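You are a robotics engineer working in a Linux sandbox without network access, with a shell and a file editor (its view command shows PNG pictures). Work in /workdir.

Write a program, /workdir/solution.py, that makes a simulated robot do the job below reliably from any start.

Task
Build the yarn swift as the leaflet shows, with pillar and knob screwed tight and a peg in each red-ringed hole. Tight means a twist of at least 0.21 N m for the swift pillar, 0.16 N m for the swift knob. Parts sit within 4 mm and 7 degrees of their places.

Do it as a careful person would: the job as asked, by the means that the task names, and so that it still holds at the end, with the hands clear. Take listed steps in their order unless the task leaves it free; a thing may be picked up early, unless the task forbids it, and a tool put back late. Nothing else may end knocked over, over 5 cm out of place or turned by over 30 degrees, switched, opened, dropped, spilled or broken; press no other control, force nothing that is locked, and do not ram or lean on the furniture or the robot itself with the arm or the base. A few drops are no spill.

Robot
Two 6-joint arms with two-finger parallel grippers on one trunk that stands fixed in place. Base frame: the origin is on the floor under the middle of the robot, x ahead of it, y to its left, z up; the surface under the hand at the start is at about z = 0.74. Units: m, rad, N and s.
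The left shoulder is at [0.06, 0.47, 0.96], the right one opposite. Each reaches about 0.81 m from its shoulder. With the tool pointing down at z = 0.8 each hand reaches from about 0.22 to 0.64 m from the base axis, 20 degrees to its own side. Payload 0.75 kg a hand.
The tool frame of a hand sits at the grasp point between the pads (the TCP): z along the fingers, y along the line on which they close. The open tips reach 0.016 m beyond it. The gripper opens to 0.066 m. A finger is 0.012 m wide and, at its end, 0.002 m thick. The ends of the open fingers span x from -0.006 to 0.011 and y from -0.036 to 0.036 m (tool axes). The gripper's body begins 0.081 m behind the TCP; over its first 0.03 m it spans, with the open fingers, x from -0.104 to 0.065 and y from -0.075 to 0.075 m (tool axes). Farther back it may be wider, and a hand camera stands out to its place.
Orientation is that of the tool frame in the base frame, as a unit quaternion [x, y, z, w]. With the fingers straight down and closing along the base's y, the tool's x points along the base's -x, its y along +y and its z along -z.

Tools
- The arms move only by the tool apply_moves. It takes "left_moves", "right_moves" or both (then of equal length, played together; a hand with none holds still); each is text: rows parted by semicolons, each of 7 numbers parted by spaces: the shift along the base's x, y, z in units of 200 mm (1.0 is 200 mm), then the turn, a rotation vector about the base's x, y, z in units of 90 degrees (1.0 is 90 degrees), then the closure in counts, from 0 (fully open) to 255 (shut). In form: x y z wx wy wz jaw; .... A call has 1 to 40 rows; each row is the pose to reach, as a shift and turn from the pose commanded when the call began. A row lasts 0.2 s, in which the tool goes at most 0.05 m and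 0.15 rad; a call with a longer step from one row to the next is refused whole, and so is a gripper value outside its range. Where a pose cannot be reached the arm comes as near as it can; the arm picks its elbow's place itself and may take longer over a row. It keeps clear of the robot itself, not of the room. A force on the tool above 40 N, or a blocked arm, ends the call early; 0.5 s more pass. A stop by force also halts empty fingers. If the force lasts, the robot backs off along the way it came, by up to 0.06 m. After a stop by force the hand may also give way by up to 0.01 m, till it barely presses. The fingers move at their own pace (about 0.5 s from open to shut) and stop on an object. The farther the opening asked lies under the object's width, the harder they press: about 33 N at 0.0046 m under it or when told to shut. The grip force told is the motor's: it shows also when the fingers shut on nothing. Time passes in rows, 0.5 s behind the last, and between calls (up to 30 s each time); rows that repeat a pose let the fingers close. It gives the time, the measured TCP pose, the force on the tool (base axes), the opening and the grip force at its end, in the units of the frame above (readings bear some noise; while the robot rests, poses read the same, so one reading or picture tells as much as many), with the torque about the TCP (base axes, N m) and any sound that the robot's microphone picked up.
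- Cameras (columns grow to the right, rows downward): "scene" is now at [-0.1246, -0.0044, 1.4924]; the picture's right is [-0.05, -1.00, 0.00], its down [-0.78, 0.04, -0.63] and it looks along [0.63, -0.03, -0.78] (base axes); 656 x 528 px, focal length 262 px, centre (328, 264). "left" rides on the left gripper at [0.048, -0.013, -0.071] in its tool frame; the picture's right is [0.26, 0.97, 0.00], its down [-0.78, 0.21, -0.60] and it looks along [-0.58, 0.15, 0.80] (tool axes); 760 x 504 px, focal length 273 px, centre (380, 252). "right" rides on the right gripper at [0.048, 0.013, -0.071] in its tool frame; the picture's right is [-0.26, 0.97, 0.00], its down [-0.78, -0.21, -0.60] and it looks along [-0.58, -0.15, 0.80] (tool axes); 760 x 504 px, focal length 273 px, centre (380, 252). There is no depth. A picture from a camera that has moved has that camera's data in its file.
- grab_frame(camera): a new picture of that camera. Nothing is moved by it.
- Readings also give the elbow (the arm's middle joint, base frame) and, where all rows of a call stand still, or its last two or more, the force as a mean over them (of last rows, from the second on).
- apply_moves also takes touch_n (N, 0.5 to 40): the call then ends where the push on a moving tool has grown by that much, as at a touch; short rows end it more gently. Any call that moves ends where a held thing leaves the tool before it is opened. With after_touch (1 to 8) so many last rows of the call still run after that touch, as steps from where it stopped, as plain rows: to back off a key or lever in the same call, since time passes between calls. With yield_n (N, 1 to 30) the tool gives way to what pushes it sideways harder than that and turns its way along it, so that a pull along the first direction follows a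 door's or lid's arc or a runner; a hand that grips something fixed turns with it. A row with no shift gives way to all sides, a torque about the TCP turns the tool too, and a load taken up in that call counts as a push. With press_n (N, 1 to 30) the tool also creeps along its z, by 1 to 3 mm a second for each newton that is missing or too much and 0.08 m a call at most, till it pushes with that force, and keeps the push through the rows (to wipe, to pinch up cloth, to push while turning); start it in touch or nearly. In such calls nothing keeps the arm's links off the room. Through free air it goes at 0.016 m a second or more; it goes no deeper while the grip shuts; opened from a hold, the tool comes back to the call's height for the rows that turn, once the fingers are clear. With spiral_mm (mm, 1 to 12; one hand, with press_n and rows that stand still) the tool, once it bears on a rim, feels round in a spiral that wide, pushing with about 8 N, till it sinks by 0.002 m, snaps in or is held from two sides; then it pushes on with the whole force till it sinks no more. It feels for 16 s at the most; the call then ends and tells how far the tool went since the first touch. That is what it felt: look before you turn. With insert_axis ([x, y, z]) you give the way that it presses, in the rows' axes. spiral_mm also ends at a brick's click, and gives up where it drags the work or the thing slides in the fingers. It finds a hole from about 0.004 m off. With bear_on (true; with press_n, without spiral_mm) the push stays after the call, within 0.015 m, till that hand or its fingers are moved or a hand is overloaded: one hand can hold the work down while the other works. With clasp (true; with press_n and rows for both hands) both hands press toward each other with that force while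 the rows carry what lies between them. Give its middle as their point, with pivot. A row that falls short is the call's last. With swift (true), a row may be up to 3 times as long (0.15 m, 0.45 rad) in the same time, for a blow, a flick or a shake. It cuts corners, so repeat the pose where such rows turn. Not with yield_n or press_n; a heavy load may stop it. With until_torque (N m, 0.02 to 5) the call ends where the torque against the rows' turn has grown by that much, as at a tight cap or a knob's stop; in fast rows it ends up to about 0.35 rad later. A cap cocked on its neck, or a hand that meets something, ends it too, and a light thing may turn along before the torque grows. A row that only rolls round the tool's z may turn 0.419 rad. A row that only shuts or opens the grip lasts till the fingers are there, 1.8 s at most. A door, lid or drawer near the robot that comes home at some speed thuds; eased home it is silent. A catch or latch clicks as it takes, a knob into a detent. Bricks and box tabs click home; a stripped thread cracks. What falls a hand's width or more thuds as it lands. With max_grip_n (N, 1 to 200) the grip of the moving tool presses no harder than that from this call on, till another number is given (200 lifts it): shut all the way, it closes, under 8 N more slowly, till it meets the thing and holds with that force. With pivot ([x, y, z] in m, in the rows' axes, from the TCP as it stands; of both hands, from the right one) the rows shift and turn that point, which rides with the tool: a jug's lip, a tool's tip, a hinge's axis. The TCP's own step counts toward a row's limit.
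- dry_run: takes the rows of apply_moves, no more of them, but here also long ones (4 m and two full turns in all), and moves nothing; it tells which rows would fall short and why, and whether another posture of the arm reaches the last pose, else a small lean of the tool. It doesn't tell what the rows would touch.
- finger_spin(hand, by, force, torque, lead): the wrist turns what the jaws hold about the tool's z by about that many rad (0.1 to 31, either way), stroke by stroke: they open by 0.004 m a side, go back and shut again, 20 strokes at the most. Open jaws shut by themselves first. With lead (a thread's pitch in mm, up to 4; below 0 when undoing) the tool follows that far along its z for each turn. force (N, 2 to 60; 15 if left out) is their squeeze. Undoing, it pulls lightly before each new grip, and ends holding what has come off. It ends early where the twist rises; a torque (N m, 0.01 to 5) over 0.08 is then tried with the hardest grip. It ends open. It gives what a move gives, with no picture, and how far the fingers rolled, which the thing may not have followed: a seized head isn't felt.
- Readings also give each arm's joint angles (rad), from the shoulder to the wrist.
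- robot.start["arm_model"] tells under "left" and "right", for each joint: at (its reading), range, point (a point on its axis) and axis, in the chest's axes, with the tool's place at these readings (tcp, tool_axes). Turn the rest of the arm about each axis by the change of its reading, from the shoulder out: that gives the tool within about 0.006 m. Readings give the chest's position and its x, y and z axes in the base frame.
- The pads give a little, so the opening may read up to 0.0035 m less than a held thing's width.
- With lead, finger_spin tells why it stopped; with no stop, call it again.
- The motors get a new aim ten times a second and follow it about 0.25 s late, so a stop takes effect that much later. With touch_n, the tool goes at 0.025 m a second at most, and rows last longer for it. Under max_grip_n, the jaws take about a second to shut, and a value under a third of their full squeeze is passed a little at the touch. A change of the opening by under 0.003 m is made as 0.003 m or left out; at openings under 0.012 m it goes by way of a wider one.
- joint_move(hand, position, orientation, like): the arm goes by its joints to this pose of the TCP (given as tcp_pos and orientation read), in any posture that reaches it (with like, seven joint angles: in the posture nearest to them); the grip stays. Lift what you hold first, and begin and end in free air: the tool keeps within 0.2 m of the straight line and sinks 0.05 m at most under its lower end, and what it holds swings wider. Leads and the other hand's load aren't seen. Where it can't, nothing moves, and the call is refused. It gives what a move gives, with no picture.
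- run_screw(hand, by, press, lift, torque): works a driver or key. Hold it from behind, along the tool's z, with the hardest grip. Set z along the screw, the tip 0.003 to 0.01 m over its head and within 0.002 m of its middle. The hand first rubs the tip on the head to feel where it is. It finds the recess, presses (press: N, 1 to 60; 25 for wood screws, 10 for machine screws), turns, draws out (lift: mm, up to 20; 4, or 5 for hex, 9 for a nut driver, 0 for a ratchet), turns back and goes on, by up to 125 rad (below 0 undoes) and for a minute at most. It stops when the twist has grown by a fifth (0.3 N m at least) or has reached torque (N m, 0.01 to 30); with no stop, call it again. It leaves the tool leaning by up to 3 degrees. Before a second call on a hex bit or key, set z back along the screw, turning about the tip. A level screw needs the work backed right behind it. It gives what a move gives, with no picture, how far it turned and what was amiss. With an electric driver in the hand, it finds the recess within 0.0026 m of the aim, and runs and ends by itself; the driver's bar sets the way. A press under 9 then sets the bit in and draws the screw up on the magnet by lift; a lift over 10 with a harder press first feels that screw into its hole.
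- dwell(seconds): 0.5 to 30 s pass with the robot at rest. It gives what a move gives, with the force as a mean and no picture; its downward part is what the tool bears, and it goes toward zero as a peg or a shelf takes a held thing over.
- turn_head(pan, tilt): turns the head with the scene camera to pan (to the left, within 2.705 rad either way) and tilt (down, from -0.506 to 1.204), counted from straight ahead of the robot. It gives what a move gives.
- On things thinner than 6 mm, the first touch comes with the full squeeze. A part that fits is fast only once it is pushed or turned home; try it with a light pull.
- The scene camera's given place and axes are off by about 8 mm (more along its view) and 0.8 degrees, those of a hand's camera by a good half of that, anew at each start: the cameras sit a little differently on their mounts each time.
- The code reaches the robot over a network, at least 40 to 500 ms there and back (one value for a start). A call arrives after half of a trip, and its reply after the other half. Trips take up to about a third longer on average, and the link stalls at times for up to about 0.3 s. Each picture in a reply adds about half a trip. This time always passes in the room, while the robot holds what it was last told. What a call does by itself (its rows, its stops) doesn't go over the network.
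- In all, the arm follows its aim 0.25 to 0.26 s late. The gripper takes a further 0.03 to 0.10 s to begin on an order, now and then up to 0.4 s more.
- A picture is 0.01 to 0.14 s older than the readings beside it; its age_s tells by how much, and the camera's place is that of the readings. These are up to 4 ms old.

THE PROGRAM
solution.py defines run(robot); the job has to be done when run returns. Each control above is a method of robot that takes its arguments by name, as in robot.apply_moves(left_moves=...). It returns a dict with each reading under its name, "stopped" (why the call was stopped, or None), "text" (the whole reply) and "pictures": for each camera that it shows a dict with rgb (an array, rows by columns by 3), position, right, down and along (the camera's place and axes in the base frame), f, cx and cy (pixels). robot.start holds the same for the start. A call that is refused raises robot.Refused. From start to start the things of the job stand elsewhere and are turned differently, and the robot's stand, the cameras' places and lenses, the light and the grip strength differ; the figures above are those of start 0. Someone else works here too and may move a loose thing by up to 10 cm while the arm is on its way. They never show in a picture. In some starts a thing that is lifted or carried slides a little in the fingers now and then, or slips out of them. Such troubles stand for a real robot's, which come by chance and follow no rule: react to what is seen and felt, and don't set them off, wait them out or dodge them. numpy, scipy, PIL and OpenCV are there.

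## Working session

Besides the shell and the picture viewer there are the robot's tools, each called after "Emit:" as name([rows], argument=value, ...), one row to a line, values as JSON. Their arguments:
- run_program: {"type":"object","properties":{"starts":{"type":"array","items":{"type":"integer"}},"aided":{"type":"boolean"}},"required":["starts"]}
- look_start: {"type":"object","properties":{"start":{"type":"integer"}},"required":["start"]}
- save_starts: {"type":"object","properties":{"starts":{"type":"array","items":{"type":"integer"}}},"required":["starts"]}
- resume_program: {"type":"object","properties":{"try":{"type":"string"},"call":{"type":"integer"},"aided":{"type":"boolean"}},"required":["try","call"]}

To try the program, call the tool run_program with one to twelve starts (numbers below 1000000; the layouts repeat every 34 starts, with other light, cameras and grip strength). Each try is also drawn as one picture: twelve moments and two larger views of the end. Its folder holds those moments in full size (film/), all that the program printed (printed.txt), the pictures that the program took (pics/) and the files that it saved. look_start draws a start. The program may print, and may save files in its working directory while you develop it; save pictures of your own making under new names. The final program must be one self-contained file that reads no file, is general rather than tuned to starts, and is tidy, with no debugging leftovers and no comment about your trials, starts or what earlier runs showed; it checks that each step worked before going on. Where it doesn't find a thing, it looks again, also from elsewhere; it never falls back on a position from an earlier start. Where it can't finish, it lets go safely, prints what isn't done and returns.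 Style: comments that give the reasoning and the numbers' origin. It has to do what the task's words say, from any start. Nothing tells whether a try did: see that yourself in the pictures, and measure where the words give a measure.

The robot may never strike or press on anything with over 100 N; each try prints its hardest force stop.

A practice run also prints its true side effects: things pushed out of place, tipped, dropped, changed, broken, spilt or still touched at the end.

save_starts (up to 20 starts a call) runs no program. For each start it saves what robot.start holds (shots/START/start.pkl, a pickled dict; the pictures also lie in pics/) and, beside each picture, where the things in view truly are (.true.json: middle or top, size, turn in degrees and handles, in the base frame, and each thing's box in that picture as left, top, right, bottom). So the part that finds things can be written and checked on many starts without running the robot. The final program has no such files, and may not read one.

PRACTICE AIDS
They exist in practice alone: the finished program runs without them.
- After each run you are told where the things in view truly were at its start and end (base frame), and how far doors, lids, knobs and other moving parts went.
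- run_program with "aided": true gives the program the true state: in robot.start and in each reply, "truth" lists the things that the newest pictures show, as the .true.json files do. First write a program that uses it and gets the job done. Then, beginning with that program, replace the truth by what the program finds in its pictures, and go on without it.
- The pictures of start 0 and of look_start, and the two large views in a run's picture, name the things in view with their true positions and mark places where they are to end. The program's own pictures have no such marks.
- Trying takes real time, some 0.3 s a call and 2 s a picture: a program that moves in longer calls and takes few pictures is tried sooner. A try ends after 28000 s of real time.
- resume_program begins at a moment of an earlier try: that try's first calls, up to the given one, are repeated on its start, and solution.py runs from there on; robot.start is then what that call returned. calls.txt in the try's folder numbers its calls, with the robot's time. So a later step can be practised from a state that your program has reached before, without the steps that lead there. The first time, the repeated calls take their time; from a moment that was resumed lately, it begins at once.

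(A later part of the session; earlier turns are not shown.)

```bash
cd /workdir; cat src/10_geometry* src/20_shapes* 
```

```text
import functools
import itertools
from dataclasses import dataclass

import cv2
import numpy as np
from scipy.spatial import ConvexHull
from scipy.spatial.transform import Rotation

MM, DEG = 1e-3, np.pi / 180
X, Y, Z = np.eye(3)
TABLE = 0.74  # height of the table top, from the task
inv, norm = np.linalg.inv, np.linalg.norm


class Trouble(Exception):
    """A step did not come off; the text says what was seen."""


# ---------------------------------------------------------------- poses
# A pose is a 4 x 4 matrix; a twist is a small shift followed by a rotation vector.

def pose(place=(0, 0, 0), turn=(0, 0, 0)):
    T = np.eye(4)
    T[:3, :3] = cv2.Rodrigues(np.array(turn, float))[0]
    T[:3, 3] = place
    return T


def turned(axis, angle):
    return pose(turn=axis * angle)


def raised(T, height):
    return pose(Z * height) @ T


def nudge(twist):
    return pose(twist[:3], twist[3:])


def twist_of(T):
    return np.r_[T[:3, 3], Rotation.from_matrix(T[:3, :3]).as_rotvec()]


def step_between(A, B):
    """Shift and turn from A to B along the base's axes, as apply_moves counts them."""
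    return np.r_[B[:3, 3] - A[:3, 3], twist_of(B @ inv(A))[3:]]


def moved(T, points):
    return points @ np.swapaxes(T[..., :3, :3], -1, -2) + (T[:3, 3] if T.ndim == 2 else T[:, None, :3, 3])


def adjoint(T):
    """Takes a twist in T's own axes to one about the origin of the axes that T is given in."""
    A = np.zeros((6, 6))
    A[:3, :3] = A[3:, 3:] = T[:3, :3]
    A[:3, 3:] = np.cross(T[:3, 3], T[:3, :3].T).T
    return A


def unit(v):
    return v / (norm(v, axis=-1, keepdims=True) + 1e-12)


def ramp(value, zero, one):
    return np.clip((value - zero) / (one - zero), 0, 1)


def spread(shift, turn):
    """Six standard deviations from millimetres and degrees, one for all axes or one for each."""
    return np.r_[np.ones(3) * shift * MM, np.ones(3) * turn * DEG]


def heading(direction):
    return np.arctan2(direction[1], direction[0])


def wrapped(angle, period=2 * np.pi):
    return (angle + period / 2) % period - period / 2


# ---------------------------------------------------------------- the arms' geometry
# Lengths and ranges are those of robot.start["arm_model"]. Six of the seven listed joints move:
# base, shoulder, elbow, forearm roll, wrist pitch and tool roll. The right arm's side is +1.

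UPPER_ARM, FOREARM, HAND_LENGTH, CRANK = 0.3058, 0.300, 0.200, 0.1965


def shoulder(side):
    return np.array([0.06, -0.47 * side, 0.96])


def forward(side, q):
    """The tool's pose at the joint angles q, and each joint's twist about the base's origin."""
    T, twists = pose(shoulder(side)), []
    for axis, angle, length in ((side * Z, q[0], 0), (Y, q[1] + CRANK, UPPER_ARM), (Y, q[2] - CRANK, FOREARM),
                                (side * Z, q[3], 0), (Y, q[4], HAND_LENGTH), (side * Z, q[5], 0)):
        twists.append(np.r_[T[:3, 3], T[:3, :3] @ axis])
        T = T @ turned(axis, angle) @ pose(Z * length)
    points, axes = np.split(np.array(twists), 2, axis=1)
    return T, np.c_[np.cross(points, axes), axes].T


def linkage(side, q):
    """The tool's poses and the elbow's places for a stack of joint angles."""
    upper, fore = (Rotation.from_euler("ZY", np.c_[side * q[:, 0], pitch]) for pitch in (q[:, 1] + CRANK, q[:, 1] + q[:, 2]))
    hand = fore * Rotation.from_euler("ZYZ", q[:, 3:] * [side, 1, side])
    elbow = shoulder(side) + upper.apply(UPPER_ARM * Z)
    T = np.tile(np.eye(4), (len(q), 1, 1))
    T[:, :3, :3], T[:, :3, 3] = hand.as_matrix(), elbow + fore.apply(FOREARM * Z) + hand.apply(HAND_LENGTH * Z)
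    return T, elbow


def backward(side, T):
    """Both sets of joint angles, wrist up and wrist down, for a stack of tool poses.

    Out of reach, the elbow comes out straight."""
    wrist = T[:, :3, 3] - HAND_LENGTH * T[:, :3, 2] - shoulder(side)
    span = norm(wrist, axis=1)
    bend = np.arccos(np.clip((span ** 2 - UPPER_ARM ** 2 - FOREARM ** 2) / (2 * UPPER_ARM * FOREARM), -1, 1))
    lean = np.arccos(wrist[:, 2] / span) - np.arctan2(FOREARM * np.sin(bend), UPPER_ARM + FOREARM * np.cos(bend))
    yaw = np.arctan2(wrist[:, 1], wrist[:, 0])
    R = np.swapaxes(Rotation.from_euler("ZY", np.c_[yaw, lean + bend]).as_matrix(), 1, 2) @ T[:, :3, :3]
    return np.array([np.c_[side * yaw, lean - CRANK, bend + CRANK, side * np.arctan2(flip * R[:, 1, 2], flip * R[:, 0, 2]),
                           flip * np.arccos(np.clip(R[:, 2, 2], -1, 1)),
                           side * np.arctan2(flip * R[:, 2, 1], -flip * R[:, 2, 0])] for flip in (1, -1)])


def near_angles(side, T, like):
    """The joint angles for each of the poses that are nearest to `like`, without a turn of the roll joints."""
    apart = wrapped(backward(side, T) - like)
    return like + apart[abs(apart).sum(2).argmin(0), np.arange(len(T))]


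def tool_pose(place, yaw=0.0, lean=0.0):
    """Fingers down, leaning toward `yaw` by `lean`; the hand's camera is on the side away from `yaw`."""
    return pose(place, Z * yaw) @ turned(Y, np.pi - lean)


# ---------------------------------------------------------------- shapes
# Sizes are in millimetres, measured in close pictures of the parts and of the fingers.

GREEN, PALE, BROWN, BRASS, WHITE, ORANGE, BLACK = range(7)
SMOOTH, CREASE, MARK = range(3)


def circle(radius, centre, count=32):
    angles = np.arange(count) * 2 * np.pi / count
    radius *= 1 + (np.pi / count) ** 2 / 3  # so that the polygon's mean radius is the one asked for
    return np.c_[radius * np.cos(angles), radius * np.sin(angles), 0 * angles] + centre


def rectangle(x0, x1, y0, y1, z):
    return np.array([(x0, y0, z), (x1, y0, z), (x1, y1, z), (x0, y1, z)], float)


class Shape:
    """Edges to be matched with pictures, and convex solids that hide things and may be bumped into."""

    def __init__(self, paint, margin=0.0):
        self.paint, self.margin = paint, margin
        self.edges = np.zeros((0, 14))  # both ends, both faces' normals, kind, paint
        self.corners, self.planes, self.paints = [], [], []

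    def add_edges(self, a, b, left, right, kind=None, paint=None):
        a, b, left, right = (v.reshape(-1, 3) for v in np.broadcast_arrays(a, b, left, right))
        kinds = np.where(np.sum(left * right, 1) < 0.5, CREASE, SMOOTH) if kind is None else np.full(len(a), kind)
        rows = np.c_[a * MM, b * MM, left, right, kinds, np.full(len(a), self.paint if paint is None else paint)]
        convex = np.sum(np.cross(left, right) * (b - a), 1) > 1e-9
        self.edges = np.vstack([self.edges, rows[convex | (kinds == MARK)]])
        return self

    def loft(self, rings, paint=None):
        """A closed surface through rings of points, each counter-clockwise about the way to the next."""
        rings = np.array(rings, float)
        ahead = np.roll(rings, -1, 1)
        sides = unit(np.cross(ahead[1:] - rings[:-1], rings[1:] - ahead[:-1]))
        cap = np.broadcast_to(unit(np.cross(rings[0], ahead[0]).sum(0)), sides[:1].shape)
        faces = np.concatenate([-cap, sides, cap])
        self.add_edges(rings[:-1], rings[1:], np.roll(sides, 1, 1), sides, paint=paint)
        return self.add_edges(rings, ahead, faces[1:], faces[:-1], paint=paint)

    def solid(self, *rings, paint=None):
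        self.paints.append(self.paint if paint is None else paint)
        self.corners.append(np.vstack(rings) * MM)
        self.planes.append(np.unique(ConvexHull(self.corners[-1]).equations.round(7), axis=0))
        points = np.vstack(self.corners)
        self.centre = (points.min(0) + points.max(0)) / 2
        self.radius = norm(points - self.centre, axis=1).max()
        return self

    def box(self, x0, x1, y0, y1, z0, z1):
        return self.solid(rectangle(x0, x1, y0, y1, z0), rectangle(x0, x1, y0, y1, z1))

    def lathe(self, profile, paint=None):
        """A turned part from its (radius, height) outline."""
        for piece in zip(profile, profile[1:]):
            if piece[1][1] > piece[0][1]:
                self.solid(*(circle(r * 0.985, Z * z, 12) for r, z in piece), paint=paint)
        return self.loft([circle(r, Z * z) for r, z in profile], paint)

    def joined(self, other, T):
        """A new shape of this one and the other, which has the pose T in its axes."""
        both = Shape(self.paint)
        placed = np.c_[moved(T, other.edges[:, :3]), moved(T, other.edges[:, 3:6]), other.edges[:, 6:9] @ T[:3, :3].T,
                       other.edges[:, 9:12] @ T[:3, :3].T, other.edges[:, 12:]]
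        both.edges = np.vstack([self.edges, placed])
        both.planes = self.planes + [planes @ inv(T) for planes in other.planes]
        return both

    def mark(self, radius, centre, normal=Z):
        ring = circle(radius, centre, 20)[::int(normal[2])]
        return self.add_edges(ring, np.roll(ring, -1, 0), normal, normal, MARK)

    def hides(self, points, eye, margin):
        """Which points the solids, grown by the margin, hide from the eye; all in the shape's own axes."""
        hidden = np.zeros(len(points), bool)
        for planes in self.planes:
            height = points @ planes[:, :3].T + planes[:, 3] - margin
            rate = (eye - points) @ planes[:, :3].T + 1e-15
            crossing = -height / rate
            hidden |= np.where(rate > 0, crossing, 1).min(1) > np.where(rate < 0, crossing, 0).max(1)
        return hidden

    def balls(self):
        """Points over the surface, a centimetre or so apart, as balls of no radius."""
        points = np.vstack([np.linspace(edge[:3], edge[3:6], 2 + int(norm(edge[3:6] - edge[:3]) / 0.012))
                            for edge in self.edges[self.edges[:, 12] != MARK]])
        points = points[np.unique(np.round(points / 0.009), axis=0, return_index=True)[1]]
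        return np.c_[points, np.zeros(len(points))]

    def samples(self, random, count=150):
        """Points spread through the solids, and the paint of each."""
        sizes = np.array([norm(np.ptp(corners, axis=0)) for corners in self.corners])
        chosen = np.searchsorted(np.cumsum(sizes), (np.arange(count) + 0.5) / count * sizes.sum())
        points = [random.dirichlet(np.full(len(self.corners[k]), 2 / len(self.corners[k]))) @ self.corners[k] for k in chosen]
        return np.array(points), np.array(self.paints)[chosen]

    def distance(self, points):
        """A lower bound of each point's distance from the shape, negative inside."""
        return np.min([(points @ planes[:, :3].T + planes[:, 3]).max(-1) for planes in self.planes], 0) - self.margin


def notched_bar(paint, length, width, height, notch_up, play, chamfer):
    end, wall = length / 2, width / 2 + play
    half = [(end, 0), (end, height), (wall + chamfer, height), (wall, height - chamfer), (wall, height / 2)]
    outline = half + [(-x, z) for x, z in half[::-1]]
    if not notch_up:
        outline = [(x, height - z) for x, z in outline[::-1]]
    bar = Shape(paint).loft([[(x, y, z) for x, z in outline] for y in (width / 2, -width / 2)])
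    floor = 0 if notch_up else height / 2
    bar.box(-end, end, -width / 2, width / 2, floor, floor + height / 2)
    for x0, x1 in ((-end, -wall - chamfer / 2), (wall + chamfer / 2, end)):
        bar.box(x0, x1, -width / 2, width / 2, 0, height)
    return bar


def swift_arm(notch_up):
    arm = notched_bar(PALE, 320, 30, 18, notch_up, 0.4, 1.5).mark(4.4, (0, 0, 9 if notch_up else 18))
    for sign in (-1, 1):
        for radius, x in ((5.1, 85), (5.1, 114), (5.1, 143), (11.3, 114)):
            arm.mark(radius, (sign * x, 0, 18))
    return arm


# A finger's sections (x from, x to, inner y, outer y, z) in the tool's axes, with y counted from its pad.
FINGER = np.array([(-1.6, 8.4, 0, 1.55, 14.7), (-12, 14.5, 2.8, 14.7, -15.3), (-20.7, 19.6, 5.2, 25.6, -40.3),
                   (-28, 32, 4, 26, -53), (-28, 32, 4, 26, -62), (-22, 29, 4, 26, -78)])


def finger_rings(sections, sign, width):
    return [rectangle(x0, x1, *sorted(sign * (y + width / MM / 2) for y in (y0, y1)), z) for x0, x1, y0, y1, z in sections]


def fingers_shape(width):
    """Both fingers at this opening. Only the straight edges of the tips are matched with pictures."""
    fingers = Shape(BLACK)
    for sign in (-1, 1):
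        rings = finger_rings(FINGER, sign, width)
        fingers.loft(rings[1::-1]).solid(*rings[:3]).solid(*rings[2:])
    fingers.edges = fingers.edges[fingers.edges[:, 5] > 0]
    fingers.edges[:, 12] = SMOOTH
    return fingers


@functools.lru_cache(maxsize=200)
def hand_balls(side, width):
    """Balls (x, y, z, radius) that cover the hand: fingers, rail, camera, the block opposite it, motor and wrist."""
    heights = (14.7, 7, -2, -12, -22, -32, -43, -55, -67)
    sections = np.array([np.interp(-np.array(heights), -FINGER[:, 4], column) for column in FINGER.T]).T
    rings = np.array([finger_rings(sections, sign, width) for sign in (-1, 1)])
    points = np.concatenate([rings, (rings + np.roll(rings, 1, 2))[:, :, 1::2] / 2], 2).reshape(-1, 3)
    body = ([(x, y, -88, 14) for x in (-10, 10) for y in range(-64, 65, 16)]
            + [(54, 13 * side, -83, 15), (35, 10 * side, -87, 8), (-55, 0, -122, 22), (-8, 0, -115, 38)]
            + [(x, y, -118, 24) for x in (-98, -78) for y in (-10, 10)] + [(0, 0, z, 45) for z in (-160, -200)])
    return np.vstack([np.c_[points, 0 * points[:, 0]], body]) * MM


STUDDED_FOOT = notched_bar(GREEN, 240, 36, 22, True, 0.5, 2).lathe([(3, 11), (3, 33), (2, 34)], BRASS)
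CROSS_FOOT = notched_bar(GREEN, 240, 36, 22, False, 0.5, 2).mark(3.8, (0, 0, 22))
LOWER_BAR, UPPER_BAR = swift_arm(True), swift_arm(False)
PILLAR = (Shape(BROWN).lathe([(15, 0), (15, 34), (11, 40), (16, 45.8), (16, 50)])
          .lathe([(4, 50), (4, 77.4), (2.9, 78.4), (2.9, 87.5), (2, 89.3)], BRASS))
RING = Shape(WHITE).lathe([(17, 0), (17, 9)]).mark(4.3, (0, 0, 9))
KNOB = Shape(BROWN).lathe([(8.5, 0), (8.5, 4)], BRASS).lathe([(14, 4), (14, 18.6), (7.4, 24)])
PEG = Shape(BROWN).lathe([(3.8, 0), (4.8, 1.2), (4.8, 15.8), (8, 15.8), (8, 61), (6.4, 76.5), (9, 89.6), (9, 94.8), (4.2, 99)])
BLOCK = Shape(ORANGE).loft([rectangle(-100, 100, -30, 30, z) for z in (0, 20)]).box(-100, 100, -30, 30, 0, 20)
# The leaflet is an A3 card that leans back. Only the head keeps track of it, so the hands stay a little farther off.
CARD = np.array([[(x, 0, 0), (x, 1, 0), (x, 147, 265), (x, 146, 265)] for x in (-210, 210)])
LEAFLET = Shape(WHITE, margin=0.01).loft(CARD).solid(*CARD)
```

```bash
cd /workdir; cat src/40_arm* src/45_parts* 
```

```text
# ---------------------------------------------------------------- one arm

FULL_OPENING = 0.066
# The joints are springs (N m per rad) with dry friction, so a joint comes to rest short of its command.
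# These figures were read off the force and angle readings; the arm refines the last two as it moves.
STIFFNESS = np.array([70, 185, 165, 43, 68, 7.0])
DEAD_BAND = np.array([5, 13, 7, 2, 3, 4]) * 1e-3
JITTER = np.array([1, 2.5, 3.5, 2, 3.5, 2]) * 1e-3  # stick and slip leave each joint this far off at random
DROOP = np.array([0, -3, -2.5, 0, 0, 0]) * 1e-3  # rad for each N m of the hand's weight
# The true angles differ from their readings by a constant, by some bending, and by a rest that wanders.
OFFSET_SIGMA = np.array([25, 25, 25, 40, 40, 40]) * 1e-3
BENDING_SIGMA = np.array([1, 3, 4, 8, 8, 1]) * 1e-3
WANDER_SIGMA = np.array([1.5, 1.5, 2, 3, 3, 3]) * 1e-3
# The joints' ranges, cut where the arm would leave the table's room, stretch out straight or fold onto itself.
LOWEST = np.array([-0.9, -1.7, CRANK + 0.15, -3.03, -1.8, -3.03])
HIGHEST = np.array([1.9, 1.21, 2.8, 3.03, 2.17, 3.03])


def joint_torques(side, q, force, point=np.zeros(3)):
    """The torques that a force at a point of the tool puts on the joints."""
    T, twists = forward(side, q)
    return twists.T @ np.r_[force, np.cross(moved(T, point), force)]


class Arm:
    """Moves the true tool, which is neither where it is read to be nor where it is told to go."""

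    def __init__(self, robot, belief, name):
        self.robot, self.belief, self.name, self.side = robot, belief, name, 1 if name == "right" else -1
        self.offset, self.bending, self.wander = map(belief.reserve, (OFFSET_SIGMA, BENDING_SIGMA, WANDER_SIGMA))
        self.reading = self.held = self.hold = None
        self.note(robot.start)
        self.command, self.closure, self.opening = self.reading, 0, FULL_OPENING
        mount = inv(forward(self.side, self.reading)[0]) @ camera_pose(robot.start["pictures"][name])
        self.camera = Frame(self, mount, spread(4.5, 0.3))  # the task's figures for the mount
        # For each joint, its lead = bias + droop * weight + dead band * direction, as a small Kalman filter.
        self.leads = np.c_[np.zeros(6), DROOP, DEAD_BAND]
        self.lead_doubt = np.array([np.diag([0.005, 0.002, 0.4 * band]) ** 2 for band in DEAD_BAND])
        self.idle_twists = [0.06] * 3  # what the last joint reads (N m) when it turns an empty hand

    def note(self, reply):
        """Takes in new readings. The joints are read in steps of 1.5 mrad; the tool's place is finer."""
        self.reply = reply
        self.width, self.torque = reply[self.name + "_width"], np.array(reply[self.name + "_torque"])
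        q = np.delete(reply[self.name + "_joint angles"], 2)
        T, twists = forward(self.side, q)
        told = pose(reply[self.name + "_tcp_pos"], Rotation.from_quat(reply[self.name + "_orientation"]).as_rotvec())
        sigma = spread(0.15, 0.07)
        rows = adjoint(pose(-T[:3, 3])) @ twists / sigma[:, None]
        q = q + np.linalg.solve(rows.T @ rows + np.eye(6) / 0.0007 ** 2, rows.T @ (step_between(T, told) / sigma))
        if self.reading is not None:
            kept = np.exp(-norm(q - self.reading) / 1.5)
            self.belief.x[self.wander] *= kept
            self.belief.P[self.wander] *= kept
            self.belief.P[:, self.wander] *= kept
            self.belief.P[self.wander, self.wander] += np.diag(WANDER_SIGMA ** 2 * (1 - kept ** 2))
        self.reading, self.weight = q, self.weight_at(q)

    def load_at(self, q):
        if self.held is None:
            return np.zeros(6)
        return joint_torques(self.side, q, -self.held.weight * Z, moved(self.held.local(), self.held.shape.centre))

    def weight_at(self, q):
        return joint_torques(self.side, q, -11 * Z, -0.12 * Z) + self.load_at(q)

    def error(self, weight):
        x = self.belief.x
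        return x[self.offset] + x[self.wander] + x[self.bending] * weight

    def angles(self):
        return self.reading + self.error(self.weight)

    def pose(self):
        return forward(self.side, self.angles())[0]

    def twists(self):
        joints, twists = forward(self.side, self.angles())[1], np.zeros((6, len(self.belief.x)))
        twists[:, self.offset] = twists[:, self.wander] = joints
        twists[:, self.bending] = joints * self.weight
        return twists

    def strain(self, q):
        """A cost for each posture: it grows near a joint's end and near a straight wrist, and is infinite there."""
        told = q - self.error(self.weight)
        room = np.minimum(told - LOWEST, HIGHEST - told) / [0.1, 0.04, 0.1, 0.2, 0.08, 0.15]
        room = np.concatenate([room, abs(told[..., 4:5]) / 0.2], -1)
        return np.where(room.min(-1) > 1, np.sum(ramp(room, 3, 1) ** 2, -1), np.inf)

    def jump(self, q):
        """Goes by the joints through free air; unlike rows, this sets the command anew."""
        q = np.clip(q - self.error(self.weight_at(q)), LOWEST, HIGHEST)
        T = forward(self.side, q)[0]
        try:
            self.note(self.robot.joint_move(hand=self.name, position=T[:3, 3].tolist(), like=np.insert(q, 2, 0).tolist(),
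                                            orientation=Rotation.from_matrix(T[:3, :3]).as_quat().tolist()))
        except self.robot.Refused:
            self.play([q] * 3)
        self.command = near_angles(self.side, T[None], self.reading)[0]
        self.check_arrival()
        if abs(self.command - q).max() > 1:
            raise Trouble(f"the {self.name} wrist ended up the other way round")

    def check_arrival(self):
        if self.reply["stopped"] or "out of reach" in self.reply["text"]:
            # The motors then hold the arm where it is.
            self.command = self.reading + self.leads[:, 0] + self.leads[:, 1] * self.weight
            raise Trouble(f"the {self.name} arm did not get there: {self.reply['stopped'] or 'out of reach'}")

    def play(self, commands):
        """Sends the commands as rows, with more rows between those that lie too far apart."""
        rows, last = [], self.command
        for q in np.clip(commands, LOWEST, HIGHEST):
            step = step_between(forward(self.side, last)[0], forward(self.side, q)[0])
            turn = abs(q - last)[5] / 0.4 if abs(q - last)[:5].max() < 1e-9 else abs(q - last).sum() / 0.14
            rows += list(np.linspace(last, q, 2 + int(max(norm(step[:3]) / 0.046, turn)))[1:])
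            last = q
        for first in range(0, len(rows), 40):
            start, part = forward(self.side, self.command)[0], rows[first:first + 40]
            steps = [step_between(start, forward(self.side, q)[0]) / np.repeat([0.2, np.pi / 2], 3) for q in part]
            text = "; ".join(" ".join(f"{value:.6f}" for value in step) + f" {self.closure}" for step in steps)
            self.note(self.robot.apply_moves(**{self.name + "_moves": text}))
            self.command = part[-1]
            self.check_arrival()

    def follow(self, path, push=np.zeros(3), learn=True):
        """Goes through true joint angles, a row for each, with every joint told ahead by its lead.

        With a push (N), the joints are told further by what their springs need to exert it at the tool."""
        path = np.vstack([self.angles(), path])
        commands, directions = [], np.zeros(6)
        for k, q in enumerate(path[1:], 1):
            # A joint that has next to no way to go is told the middle of its dead band, and so stays put.
            way = path[min(k + 2, len(path) - 1)] - path[max(k - 3, 0)]
            directions = np.where(abs(way) > 0.0008, np.sign(way), directions)
            weight = self.weight_at(q)
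            terms = np.c_[np.ones(6), weight, directions]
            sag = (joint_torques(self.side, q, push) - self.load_at(q)) / STIFFNESS
            commands.append(q - self.error(weight) + np.sum(self.leads * terms, 1) + sag)
        self.play(commands + commands[-1:] * 2)
        for joint in np.flatnonzero(directions * learn):
            doubt, row = self.lead_doubt[joint], terms[joint]
            doubt[0, 0] += 0.001 ** 2 + 0.003 ** 2 * min(1, norm(path[-1] - path[0]))
            gain = doubt @ row / (row @ doubt @ row + JITTER[joint] ** 2)
            miss = self.command[joint] - self.reading[joint] - self.leads[joint] @ row - sag[joint]
            self.leads[joint] += gain * np.clip(miss, -0.02, 0.02)
            doubt -= np.outer(gain, row @ doubt)

    def cruise(self, q):
        """Goes along the straight line of joint angles. Short stages keep joint_move on it.

        A part that slips out at speed flies far, so a load is carried by rows, at about 0.1 m a second."""
        start, way = self.angles(), abs(q - self.angles())
        if self.held:
            return self.follow(np.linspace(start, q, 3 + int(max(norm(way[:3]) / 0.05, way.sum() / 0.13)))[1:])
        for stage in np.linspace(start, q, 2 + int(way[:5].max() / 1.2))[1:]:
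            self.jump(stage)

    def angles_for(self, poses):
        return near_angles(self.side, np.reshape(poses, (-1, 4, 4)), self.angles())

    def slide(self, T, pace=0.012, **options):
        """Goes straight to a pose nearby, by so many metres a row at most, and slows down before it."""
        start = self.pose()
        step = step_between(start, T)
        count = 1 + int(1.5 * max(norm(step[:3]), norm(step[3:]) / 10) / pace)
        shares = np.sin(np.linspace(0, np.pi / 2, count + 1)[1:])
        back = pose(-start[:3, 3]) @ start
        self.follow(self.angles_for([pose(start[:3, 3] + s * step[:3], s * step[3:]) @ back for s in shares]), **options)

    def miss(self, T, point=np.zeros(3)):
        """How far a point of the tool is from where the pose T would have it, and the turn that is lacking."""
        return step_between(self.pose() @ pose(point), T @ pose(point))

    def settle(self, T, point=np.zeros(3), within=0.4 * MM, tries=5):
        """Corrects until the point is sideways within the distance; height and lean matter less."""
        for _ in range(tries):
            miss = self.miss(T, point)
            if norm(miss[:2]) < within and abs(miss[2]) < 3 * within and norm(miss[3:]) < 30 * within:
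                return
            self.slide(T)

    def press(self, force):
        self.follow([self.angles()], -force * Z, learn=False)

    def roll(self, angle):
        """Turns the last joint alone, clockwise as the hand sees it."""
        self.play([self.command + np.eye(6)[5] * self.side * angle] * 2)

    def twist(self):
        """The clockwise torque on the last joint, its friction included."""
        return -self.torque @ forward(self.side, self.reading)[0][:3, 2]

    def give(self):
        """How far the tool has to be told past a touch for each newton that it is to press down."""
        return np.sum(joint_torques(self.side, self.reading, Z) ** 2 / STIFFNESS)

    def grip(self, width):
        self.opening = width or self.opening
        self.closure = int(np.clip(round(255 * (1 - width / FULL_OPENING)), 0, 255))
        self.play([self.command] * 3)


# ---------------------------------------------------------------- the parts and how they can be held

TIP = np.array([3.4, 0, 14.7])  # the middle of a finger's end, in the tool's axes (mm)


@dataclass(eq=False)
class Grip:
    tool: np.ndarray  # the tool's pose in the part's axes
    width: float
    cost: float


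def grip(point, in_tool, lean, width, cost=0.0):
    """The grip that has a point of the part at a given place between the fingers (mm, degrees)."""
    return Grip(tool_pose(np.array(point) * MM, 0, lean * DEG) @ pose(-np.array(in_tool) * MM), width * MM, cost)


def bar_grips(width):
    """Beside the notch, so that the fingers clear the bar that crosses there. Leaning gives a longer reach."""
    return [grip((along, 0, 7), TIP, lean, width, cost)
            for along, lean, cost in ((31, 0, 0), (-33, 0, 0.2), (31, -25, 0.5), (-33, 20, 0.4), (-33, 40, 0.8))]


def flat_grips(width, height, leans):
    """For a low round part, with the fingers' lower corners at the given height."""
    return [grip((0, 0, height + abs(5 * np.sin(lean * DEG))), TIP * [lean != 0, 1, 1], lean, width, abs(lean) / 50)
            for lean in leans]


def lying(height, tilt):
    return pose(Z * height * MM) @ turned(Y, tilt * DEG)


class Thing(Frame):
    """A part with its weight (N), its grips, the poses it can rest in, and the turns that leave it looking alike."""

    def __init__(self, room, name, shape, symmetry, weight=0.0, grips=(), rests=(np.eye(4),)):
        super().__init__(room, np.eye(4), np.ones(6))
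        self.name, self.shape, self.balls, self.weight, self.grips = name, shape, shape.balls(), weight, grips
        self.rests, self.round = rests, symmetry > 2
        self.spins = self.approaches = np.array([turned(Z, k * 2 * np.pi / symmetry) for k in range(symmetry)])
        if symmetry == 2:
            # A bar that lies across the way, just out of reach, can be taken aslant. It rolls square as the fingers shut.
            slants = [pose(Z * 9 * MM, X * angle * DEG) @ pose(-Z * 7 * MM) for angle in (-16, -9, 9, 16)]
            self.approaches = np.vstack([self.spins] + [slant @ self.spins for slant in slants])
        self.found = False  # it has been seen, and has not been missed since
        self.sure = False  # a hand's camera has seen it there, and nothing has spoken against that since

    def middle(self):
        return moved(self.pose(), self.shape.centre)

    def root(self):
        """The thing itself, or the one at the bottom of those that it is built onto."""
        return self.parent.root() if isinstance(self.parent, Thing) else self

    def carries(self, other):
        """Whether the other thing is this one or is built onto it."""
        return other is self or isinstance(other.parent, Thing) and self.carries(other.parent)

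    def known(self):
        return self.root().found

    def lose(self, room):
        self.put(room, self.pose(), np.ones(6))
        self.found = self.sure = False


@dataclass(eq=False)
class Seat:
    """A part's pose in the axes of the base that takes it, and how far above that the two begin to engage."""

    base: object
    place: np.ndarray
    entry: float = 0.0
    thread: float = 0.0  # a part that is screwed on rests this high till it is turned
    failures: int = 0

    def pose(self):
        return self.base.pose() @ self.place

    def height(self, thing):
        """How far above its place the thing sits; infinite if it is not on this seat at all."""
        apart = thing.local()[:3, 3] - self.place[:3, 3]
        return apart[2] if thing.parent is self.base and norm(apart[:2]) < 0.01 else np.inf


def seat(base, along, height, turn, entry, thread=0):
    return Seat(base, pose(np.array([along, 0, height]) * MM, Z * turn * DEG), entry * MM, thread * MM)


def make_things(room):
    # The pillar lies on its side. A grip at 45 degrees or so to its axis can hold it both lying and standing.
    pillar_grips = [grip((0, 0, 27), (0, 0, 9), 0, 30, 0.2)] + [
        grip((0, 0, 24), (3, 0, 8), lean, 30, cost)
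        for lean, cost in ((25, 0.2), (42, 0.3), (55, 0.3), (-42, 0.5), (90, 0), (-90, 0), (-65, 0.3), (-115, 0.4), (-132, 0.7))]
    # Lying far away and across the way, it can only be taken by its two faces, beside the rod.
    pillar_grips += [Grip(pose(Z * 25 * MM, X * sign * np.pi / 2) @ pose(-(TIP + 6.5 * Z) * MM), 50 * MM, 1.5) for sign in (-1, 1)]
    # The same goes for the studded foot, which can then be taken by its stud.
    stud_grips = [Grip(turned(Z, np.pi / 2) @ grip((0, 0, 22), TIP, lean, 6).tool, 6 * MM, 2) for lean in (25, 45)]
    peg_grips = [grip((0, 0, 48), (3, 0, depth), lean, 16, cost) for lean, depth, cost in
                 ((10, 8, 0.1), (25, 8, 0), (40, 8, 0), (55, 10, 0.2), (-40, 8, 0.3), (-55, 10, 0.4), (-90, 9, 0))]
    # Large things come first, so that they are accounted for when small ones of a like colour are sought.
    return [Thing(room, "leaflet", LEAFLET, 1),
            Thing(room, "studded foot", STUDDED_FOOT, 2, 1.1, bar_grips(36) + stud_grips),
            Thing(room, "cross foot", CROSS_FOOT, 2, 1.1, bar_grips(36)),
            Thing(room, "lower arm", LOWER_BAR, 2, 1.0, bar_grips(30)),
            Thing(room, "upper arm", UPPER_BAR, 2, 1.0, bar_grips(30)),
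            Thing(room, "peg block", BLOCK, 2),
            Thing(room, "pillar", PILLAR, 24, 0.35, pillar_grips, [lying(15, 88.8), np.eye(4)]),
            Thing(room, "knob", KNOB, 24, 0.1, flat_grips(28, 5, (0, 20, 35, 50))),
            Thing(room, "bearing ring", RING, 24, 0.1, flat_grips(34, 2, (0, 20, 35, 50))),
            *(Thing(room, f"peg {number}", PEG, 24, 0.1, peg_grips, [lying(7.7, 89.2)]) for number in (1, 2, 3, 4))]
```

```bash
cd /workdir; cat src/50_cell* src/60_plan* 
```

```text
# ---------------------------------------------------------------- the workplace

ON_TABLE = spread((0, 0, 0.2), (0.1, 0.1, 0))  # how truly a thing lies on the table
PLAY = spread((0.3, 0.3, 0.2), (0.5, 0.5, 0.7))  # how truly a fitted part sits
HEAD_SIGMA = spread((8, 8, 14), 0.8)  # the task's figures for the head camera's mount


class Cell:
    """The robot, the things, and the pictures that keep track of them."""

    def __init__(self, robot):
        self.robot, self.belief, self.random = robot, Belief(), np.random.default_rng(0)
        self.room, self.table = Room(self.belief), None
        self.head = Frame(self.room, np.eye(4), HEAD_SIGMA)
        self.guess = Frame(self.room, np.eye(4), np.ones(6))  # stands in for a thing while a place is tried for it
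        self.left, self.right = self.arms = [Arm(robot, self.belief, name) for name in ("left", "right")]
        self.things = make_things(self.room)
        (self.leaflet, self.foot, self.cross, self.lower, self.upper, self.block, self.pillar, self.knob,
         self.ring, *self.pegs) = self.things
        self.stack = [self.foot, self.cross, self.pillar, self.ring, self.lower, self.upper, self.knob]  # from the bottom up
        self.twins = {self.foot: self.cross, self.cross: self.foot, self.lower: self.upper, self.upper: self.lower}
        self.sockets = [seat(self.block, along, 4, 0, 16) for along in (-75, -25, 25, 75)]
        for peg, socket in zip(self.pegs, self.sockets):
            peg.put(self.block, socket.place, spread((0.7, 0.7, 0.5), (1.2, 1.2, 0.1)))
            peg.found = peg.sure = True
        for arm in self.arms:
            self.find_fingers(arm, View(robot.start["pictures"][arm.name]))

    def find_fingers(self, arm, view):
        """Where the fingers appear tells how the camera sits on the hand."""
        T, _, covariance = self.belief.expect(arm, arm.camera)
        match = match_shape(view, fingers_shape(arm.width), T, covariance, [])
        if match is not None and match.support > 0.8:
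            self.belief.absorb(arm, arm.camera, match)

    def view(self, camera):
        name = "scene" if camera is self.head else camera.parent.name
        picture = self.robot.grab_frame(camera=name)["pictures"][name]
        if camera is self.head:
            camera.rest = camera_pose(picture)
        return View(picture)

    def riders(self, thing):
        return [other for other in self.things if other is not thing and other.root() is thing]

    def obstacles(self, *left_out):
        return [(thing.shape, thing.pose()) for thing in self.things if thing.known() and thing not in left_out]

    def in_sight(self, camera, *left_out):
        """All that may hide something: shapes, their poses in the camera's axes, and margins."""
        back = inv(camera.pose())
        return ([(shape, back @ T, MM) for shape, T in self.obstacles(*left_out)]
                + [(fingers_shape(arm.width), back @ arm.pose(), 0.7 * MM) for arm in self.arms if arm.camera is camera])

    def match(self, view, camera, thing, frame):
        """Matches a thing where it is believed to be, or else at a guess, to which all that rides on it is moved along."""
        shape, members = thing.shape, [thing] + self.riders(thing) * (frame is not thing)
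        if self.cross in members[1:]:
            shape = shape.joined(self.cross.shape, self.cross.local())
        T, _, covariance = self.belief.expect(frame, camera)
        match = match_shape(view, shape, T, covariance, self.in_sight(camera, *members))
        if match is None:
            return None
        # In the hand's shade the ring is no whiter than the table, and against the light a peg is nearly black.
        least = 0.5 if frame is not thing else 0 if thing is self.ring else 0.25 if thing in self.pegs else 0.5
        match.support *= match.colour >= least
        match.support *= thing not in self.pegs or norm(match.T[:3, 3] - T[:3, 3]) < 0.02  # else it may be the next peg
        match.support *= match.exposed > 0.4 or frame is thing  # a sliver fits anywhere
        match.information *= 0.1 if camera is self.head else 1  # the head's pixels span 4 mm or so
        if frame is thing and (thing is self.block or thing in self.twins and thing.root() is self.cross.parent):
            match.fixed = match.fixed[1:]  # the ends are often out of view, but pegs or crossing bars stand in
        elif frame is thing and thing.shape.paint == GREEN:
            match.fixed += 0.15  # the notch's edges are faint in the dark green
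        if not thing.round:
            # The sides of a bar are glossy and narrow, so its roll is not trusted to less than 2 degrees.
            roll = np.r_[0.02 * Y, X]
            told = match.information @ roll
            match.information -= np.outer(told, told) / (roll @ told + (2 * DEG) ** -2)
        return match

    def confirm(self, view, camera, thing):
        """Whether the picture shows the thing about where it is believed to be, which is then refined.

        None if that place is hidden."""
        match = self.match(view, camera, thing, thing)
        if match and match.support > 0.8 and match.surprise > 5:
            thing.loosen(spread(2, 2))  # so clear a picture counts for more than the belief
            match = self.match(view, camera, thing, thing)
        if match and match.convincing():
            self.belief.absorb(thing, camera, match)
        return match and bool(match.convincing())

    def confirm_moved(self, view, camera, thing):
        """The same for a thing that may have slid in the fingers, or been nudged along with what it rides on."""
        before = self.belief.P.copy()
        if thing.parent in self.arms:
            thing.loosen(spread((6, 0.5, 6), (4, 12, 4)))
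        else:
            thing.root().loosen(spread((5, 5, 0), (0, 0, 5)))
            thing.loosen(spread((0.5, 0.5, 0), (3, 3, 0)) * (thing in self.pegs))  # pegs lean in their holes
        good = self.confirm(view, camera, thing)
        if not good:
            self.belief.P = before
        return good

    def locate(self, view, camera, thing):
        """Finds a thing in a picture: where it is believed to be, or else anywhere on the table."""
        slack = 3 + 60 * thing.shape.radius  # how far off, in millimetres, seek may be
        sigma, riders = ON_TABLE + spread((slack, slack, 0), (0, 0, 5)), self.riders(thing)
        match = thing.known() and self.match(view, camera, thing, thing)
        options = [(match.merit() + 0.1, match, None)] if match and match.convincing() else []
        if not options or match.merit() < 0.8:
            for T in seek(view, camera.pose(), thing.shape, thing.rests, self.in_sight(camera, thing, *riders), self.table):
                # What has parts on it must keep its sense, which its outline alone does not tell.
                if not (thing.known() and riders and T[:3, 0] @ thing.pose()[:3, 0] < 0.75):
                    self.guess.put(self.room, T, sigma)
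                    match = self.match(view, camera, thing, self.guess)
                    options += [(match.merit(), match, T)] if match and match.convincing() else []
        if not options:
            return False
        _, match, T = max(options, key=lambda option: option[0])
        seen, twin = thing, self.twins.get(thing)
        if T is not None:
            if twin and not twin.known() and shows_notch(view, thing.shape, match.T) != (thing in (self.foot, self.lower)):
                seen = twin
            seen.put(self.room, T, sigma)
            seen.found = True
        self.belief.absorb(seen, camera, match)
        return seen is thing or self.locate(view, camera, thing)

    def locate_swift(self, view):
        """Finds the swift in the head's picture after it has been shifted or its arms have been spun."""
        def move(parts, reach):
            return best_cover(view, self.head.pose(), [(part.shape, part.pose()) for part in parts], self.foot.pose()[:3, 3], reach)

        for part in self.riders(self.foot):
            part.put(part.parent, part.rest, PLAY + spread((0, 0, 1), 0))
        spinning = [part for part in self.riders(self.foot) if self.lower.carries(part)]
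        fixed = [part for part in self.things if self.foot.carries(part) and part not in spinning]
        foot, sigma = self.foot.pose(), ON_TABLE + spread((6, 6, 0), (0, 0, 4))
        hub = moved(move(spinning if self.upper in spinning else fixed, 0.04), foot[:3, 3])
        self.foot.put(self.room, pose(hub - foot[:3, 3]) @ foot, sigma)
        lower = move(spinning, 0) @ self.lower.pose() if spinning else None
        self.foot.put(self.room, move(fixed, 0) @ self.foot.pose(), sigma)
        if spinning:
            self.lower.put(self.pillar, inv(self.pillar.pose()) @ lower, PLAY + spread((0, 0, 1), (0, 0, 4)))
        self.foot.sure = False

    def refine(self, view, camera, *left_out):
        """Refines all things near a hand's camera, those that fill most of the picture first. Gives those seen."""
        distance = {thing: norm(thing.middle() - camera.pose()[:3, 3]) for thing in self.things
                    if thing.known() and thing not in (self.leaflet, *left_out)}
        return [thing for thing in sorted(distance, key=lambda thing: distance[thing] / thing.shape.radius)
                if distance[thing] < 0.4 and self.confirm(view, camera, thing)]

    def look(self, arm, *wanted):
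        """Takes a picture with the hand's camera, and notes for the wanted things whether it shows them."""
        view = self.view(arm.camera)
        seen = self.refine(view, arm.camera)
        # Any bar of the swift tells where its foot is, and a bar tells where the one is that crosses it.
        seen += [thing.root() for thing in seen if not thing.round]
        seen += [twin for bar, twin in self.twins.items() if bar in seen and bar.root() is twin.root()]
        for thing in wanted:
            thing.sure = thing in seen or bool(self.confirm_moved(view, arm.camera, thing))

    def require(self, arm, *wanted):
        self.look(arm, *wanted)
        for thing in wanted:
            if not thing.sure:
                raise Trouble(f"the {arm.name} camera does not show the {thing.name} where it should be")


# ---------------------------------------------------------------- planning moves

SPARE = 0.016  # the fingers open by this much more than a part is wide
ROOM = 0.03  # kept free around a travelling hand: joint_move sags by up to 16 mm and cuts corners
FAR = 0.04  # gaps are measured up to this size


def gaps_to(obstacles, points, radii):
    """For each row of balls, the smallest gap between them and the obstacles."""
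    gaps = np.full(len(points), FAR)
    lows = points[..., 2] - radii
    for shape, T in obstacles:
        corners = moved(T, np.vstack(shape.corners))
        rows, balls = np.nonzero(lows < corners[:, 2].max() + FAR)
        near = norm(points[rows, balls] - moved(T, shape.centre), axis=1) < shape.radius + radii[balls] + FAR
        rows, balls = rows[near], balls[near]
        np.minimum.at(gaps, rows, shape.distance(moved(inv(T), points[rows, balls])) - radii[balls])
    return gaps


def clearance(arm, q, opening, obstacles, load=np.zeros((0, 4))):
    """For each posture, the smallest gap that hand, forearm and load (balls in the tool's axes) leave."""
    T, elbow = linkage(arm.side, q)
    balls = np.vstack([hand_balls(arm.side, opening), load])
    wrist = moved(T, -HAND_LENGTH * Z[None])
    points = np.concatenate([moved(T, balls[:, :3]), wrist + np.c_[[0.2, 0.4, 0.6]] * (elbow[:, None] - wrist)], 1)
    radii = np.r_[balls[:, 3], [0.045] * 3]
    # The fingers' ends may come down to the table. The robot keeps its hands 47 mm from the edge of its platform
    # and 125 mm from the arm's column, as dry_run tells.
    table = points[..., 2] - radii - TABLE
    table += 6 * MM * ((radii == 0) & (table > 0))
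    platform = np.hypot(np.maximum(points[..., 0] - 0.18, 0), np.maximum(points[..., 2] - 0.76, 0)) - radii - 0.048
    column = norm(points[:, :-3, :2] - shoulder(arm.side)[:2], axis=2) - radii[:-3] - 0.125
    return np.min([gaps_to(obstacles, points, radii), table.min(1), platform.min(1), column.min(1)], 0)


def best_posture(arm, tools, opening, obstacles, lift=0.06):
    """The cost of the best of the tool poses, and its joint angles; the hand comes straight down onto it."""
    q = backward(arm.side, tools).reshape(-1, 6)
    tools = np.tile(tools, (2, 1, 1))
    # A nearly straight elbow leaves no room for corrections, and fingers that close aslant roll a lying part away.
    slant = abs(tools[:, 2, 1])
    cost = (arm.strain(q) + abs(q[:, 3:]) @ [0.2, 0, 0.05] + 0.8 * (q[:, 4] < 0) + ramp(q[:, 2] - CRANK, 0.8, 0.25) ** 2
            + np.where(slant < 0.3, 8 * slant, np.inf))
    q, tools, cost = (values[np.isfinite(cost)] for values in (q, tools, cost))
    if not len(q):
        return np.inf, None
    path = np.array([q] + [near_angles(arm.side, raised(tools, share * lift), q) for share in (0.4, 1)])
    gap = clearance(arm, path.reshape(-1, 6), opening, obstacles).reshape(3, -1).min(0)
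    cost += arm.strain(path[1:]).max(0) + np.where(gap > 1.5 * MM, 4 * MM / np.maximum(gap, MM), np.inf)
    return cost.min(), q[cost.argmin()]


def viewing_posture(arm, thing, place, obstacles):
    """Joint angles from which the hand's camera sees a place beyond the fingers.

    A long thing is best seen aslant, so that its side shows, and lying across the picture."""
    choices = [np.arange(12) * 30 * DEG]
    if thing.known() and not thing.round:
        choices.insert(0, heading(thing.pose()[:3, 1]) + np.array([-30, 0, 30, 150, 180, 210]) * DEG)
    for yaws, lean in itertools.product(choices, np.array([20, 35, 0, 50]) * DEG):
        tools = np.array([tool_pose(place, yaw, lean) @ pose(-0.17 * Z) for yaw in yaws])
        cost, q = best_posture(arm, tools, FULL_OPENING, obstacles, 0.02)
        if cost < 1.5:
            return q
    return None


def hold_cost(arm, hold, poses, obstacles):
    """The cost of a grip at the best of several poses of the part, which are alike to the eye."""
    return hold.cost + best_posture(arm, poses @ hold.tool, hold.width + SPARE, obstacles)[0]


def hold_costs(arms, thing, poses, obstacles):
    """The same by arm and by grip."""
    return np.array([[hold_cost(arm, hold, poses, obstacles) for hold in thing.grips] for arm in arms])


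def carry_cost(first, last):
    """The cost of a carry from those at both its ends: in one grip, with a new grip, or by both hands in turn."""
    first, last = np.minimum(first, 20), np.minimum(last, 20)
    return min((first + last).min(), (first.min(1) + last.min(1)).min() + 2, first.min() + last.min() + 5)


def pair_off(first, last):
    """The cheapest way to share out parts that are alike among goals: its cost, and the goal of each part."""
    costs = np.array([[carry_cost(start, end) for end in last] for start in first])
    return min((costs[range(len(first)), order].sum(), order) for order in itertools.permutations(range(len(last))))


def clear_above(arm, q, obstacles, load):
    """The lowest posture straight above this one that has room all round, or else the one with the most room."""
    T = forward(arm.side, q)[0]
    options = near_angles(arm.side, np.array([raised(T, height) for height in np.arange(1, 8) * 0.012]), q)
    options = np.vstack([q, options[np.isfinite(arm.strain(options))]])
    return options[np.minimum(clearance(arm, options, arm.width, obstacles, load), ROOM).round(3).argmax()]


def free_route(arm, goal, obstacles, load):
    """Joint angles to pass through on the way to the goal: as few as keep hand and load clear of everything."""
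    start = arm.angles()

    def vias(q):
        T = forward(arm.side, q)[0]
        inward = unit((shoulder(arm.side) - T[:3, 3]) * [1, 1, 0])
        poses = np.array([pose(pull * inward + max(0, height - T[2, 3]) * Z) @ T
                          for height in (0.88, 0.92, 0.96, 1.01, 1.06) for pull in (0, 0.05, 0.11)])
        options = near_angles(arm.side, poses, q)
        return [[]] + [[via] for via in options[np.isfinite(arm.strain(options))] if norm(via - q) > 0.05]

    def sampled(corners):
        return np.vstack([np.linspace(a, b, 2 + int(abs(b - a).max() / 0.04)) for a, b in zip(corners, corners[1:])])

    ends = clearance(arm, np.array([start, goal]), arm.width, obstacles, load)
    routes = [np.array([start, *first, *last, goal]) for first in vias(start) for last in vias(goal)]
    best, widest = None, -np.inf
    for route in sorted(routes, key=lambda r: norm(np.diff(r[:, :3], axis=0), axis=1).sum() + 0.1 * len(r)):
        path = sampled(route)
        # Where an end is cramped, the gap is to grow from what it is there.
        from_ends = norm(path[:, None] - route[[0, -1]], axis=2)
        wanted = np.minimum(ROOM, (ends + 0.1 * from_ends).min(1)) - 2 * MM
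        spare = (clearance(arm, path, arm.width, obstacles, load) - wanted).min()
        if spare > widest:
            best, widest = route, spare
        if spare > 0:
            break
    if widest < -0.015:
        raise Trouble(f"there is no clear way for the {arm.name} arm")
    return best[1:]


def plan_carry(arms, thing, last, obstacles, spots):
    """The first stage of the cheapest way to bring a thing to its goal, setting it down twice at most.

    last has the cost of each arm and grip at the goal. Gives the arm, the grip and the spot, if any."""
    holds = list(itertools.product(arms, thing.grips))
    first, last = hold_costs(arms, thing, thing.pose() @ thing.approaches, obstacles).ravel(), last.ravel()
    best = ((first + last).min(), holds[(first + last).argmin()], None)
    if best[0] > 5 and spots:
        costs = np.array([extra + hold_costs(arms, thing, spot.pose() @ thing.spins, obstacles).ravel() for spot, extra in spots])
        there, onward = first + costs, (costs + last).min(1)
        onward = np.minimum(onward, (costs + (costs + onward[:, None]).min(0)).min(1) + 3)
        total = there + onward[:, None] + 3
        spot, pair = np.unravel_index(total.argmin(), total.shape)
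        best = min(best, (total.min(), holds[pair], spots[spot][0]), key=lambda option: option[0])
    if not np.isfinite(best[0]):
        raise Trouble(f"no hand can take the {thing.name} where it has to go")
    return *best[1], best[2]


def pushed(thing, point, way):
    """The poses that a thing goes through as a point of it is pushed along the table. It turns as an even rod would."""
    poses, centre, inertia = [thing.pose()], thing.middle(), thing.shape.radius ** 2 / 3
    for share in np.arange(6) / 6:
        lever = np.cross(Z, point + share * way - centre)
        shift = np.linalg.solve(np.eye(3) + np.outer(lever, lever) / inertia, way / 6)
        poses.append(pose(centre + shift, Z * (lever @ shift) / inertia) @ pose(-centre) @ poses[-1])
        centre = centre + shift
    return np.array(poses)


def plan_push(arms, thing, obstacles, table):
    """The push that best brings a thing into the open and within reach: arm, first joint angles, way, and where it ends up."""
    centre = np.r_[thing.middle()[:2], TABLE]
    outline = (moved(thing.pose(), np.vstack(thing.shape.corners)) - centre) * [1, 1, 0]
    along, across = np.linalg.svd(outline, full_matrices=False)[2][:2]
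    sides = [(sign * along, 0) for sign in (-1, 1)] + [(sign * across, k) for sign in (-1, 1) for k in (-0.85, -0.4, 0, 0.4, 0.85)]
    pushes = []
    for (direction, offset), length in itertools.product(sides, (0.03, 0.06, 0.09)):
        point = centre + offset * thing.shape.radius * along + (outline @ direction).min() * direction
        poses = pushed(thing, point, length * direction)
        points = moved(poses, thing.balls[:, :3])
        gaps = gaps_to(obstacles, points, thing.balls[:, 3])
        rolls = thing.round and abs(direction @ across) > 0.5  # it is then given 15 cm more to roll out
        if gaps.min() > min(gaps[0], 4 * MM) - 2 * MM and inside(table, points[-1] + 0.15 * rolls * direction).min() > 0.01:
            reach = min(norm((points[-1].mean(0) - shoulder(arm.side))[:2]) for arm in arms)
            cost = min(hold_costs(arms, thing, poses[-1] @ thing.approaches, obstacles).min(), 8)
            pushes.append((cost + 20 * max(reach - 0.52, 0) - 50 * gaps[-1] + 5 * length + rolls, point, direction, length, poses[-1]))
    for _, point, direction, length, goal in sorted(pushes, key=lambda push: push[0]):
        options = []
        # Fingers that lean over the thing have to come down farther from it.
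        for arm, yaw, lean, gap in itertools.product(arms, np.arange(12) * 30 * DEG, np.array([0, 25, 45]) * DEG, (0.015, 0.03)):
            tool = tool_pose(point - gap * direction + (4 + 5 * np.sin(lean)) * MM * Z, yaw, lean) @ pose(-TIP * MM)
            cost, q = best_posture(arm, tool[None], 0.0, obstacles + [(thing.shape, thing.pose())])
            if np.isfinite(cost):
                way = (length + gap - 0.01) * direction
                path = near_angles(arm.side, np.array([pose(share * way) @ tool for share in np.linspace(0, 1, 8)]), q)
                if clearance(arm, path, 0.0, obstacles).min() > 2 * MM:
                    options.append((cost + arm.strain(path).max() + lean, arm, q, way))
        cost, *best = min(options, key=lambda option: option[0], default=[np.inf])
        if np.isfinite(cost):
            return *best, goal
    raise Trouble(f"no hand can get at the {thing.name}")
```

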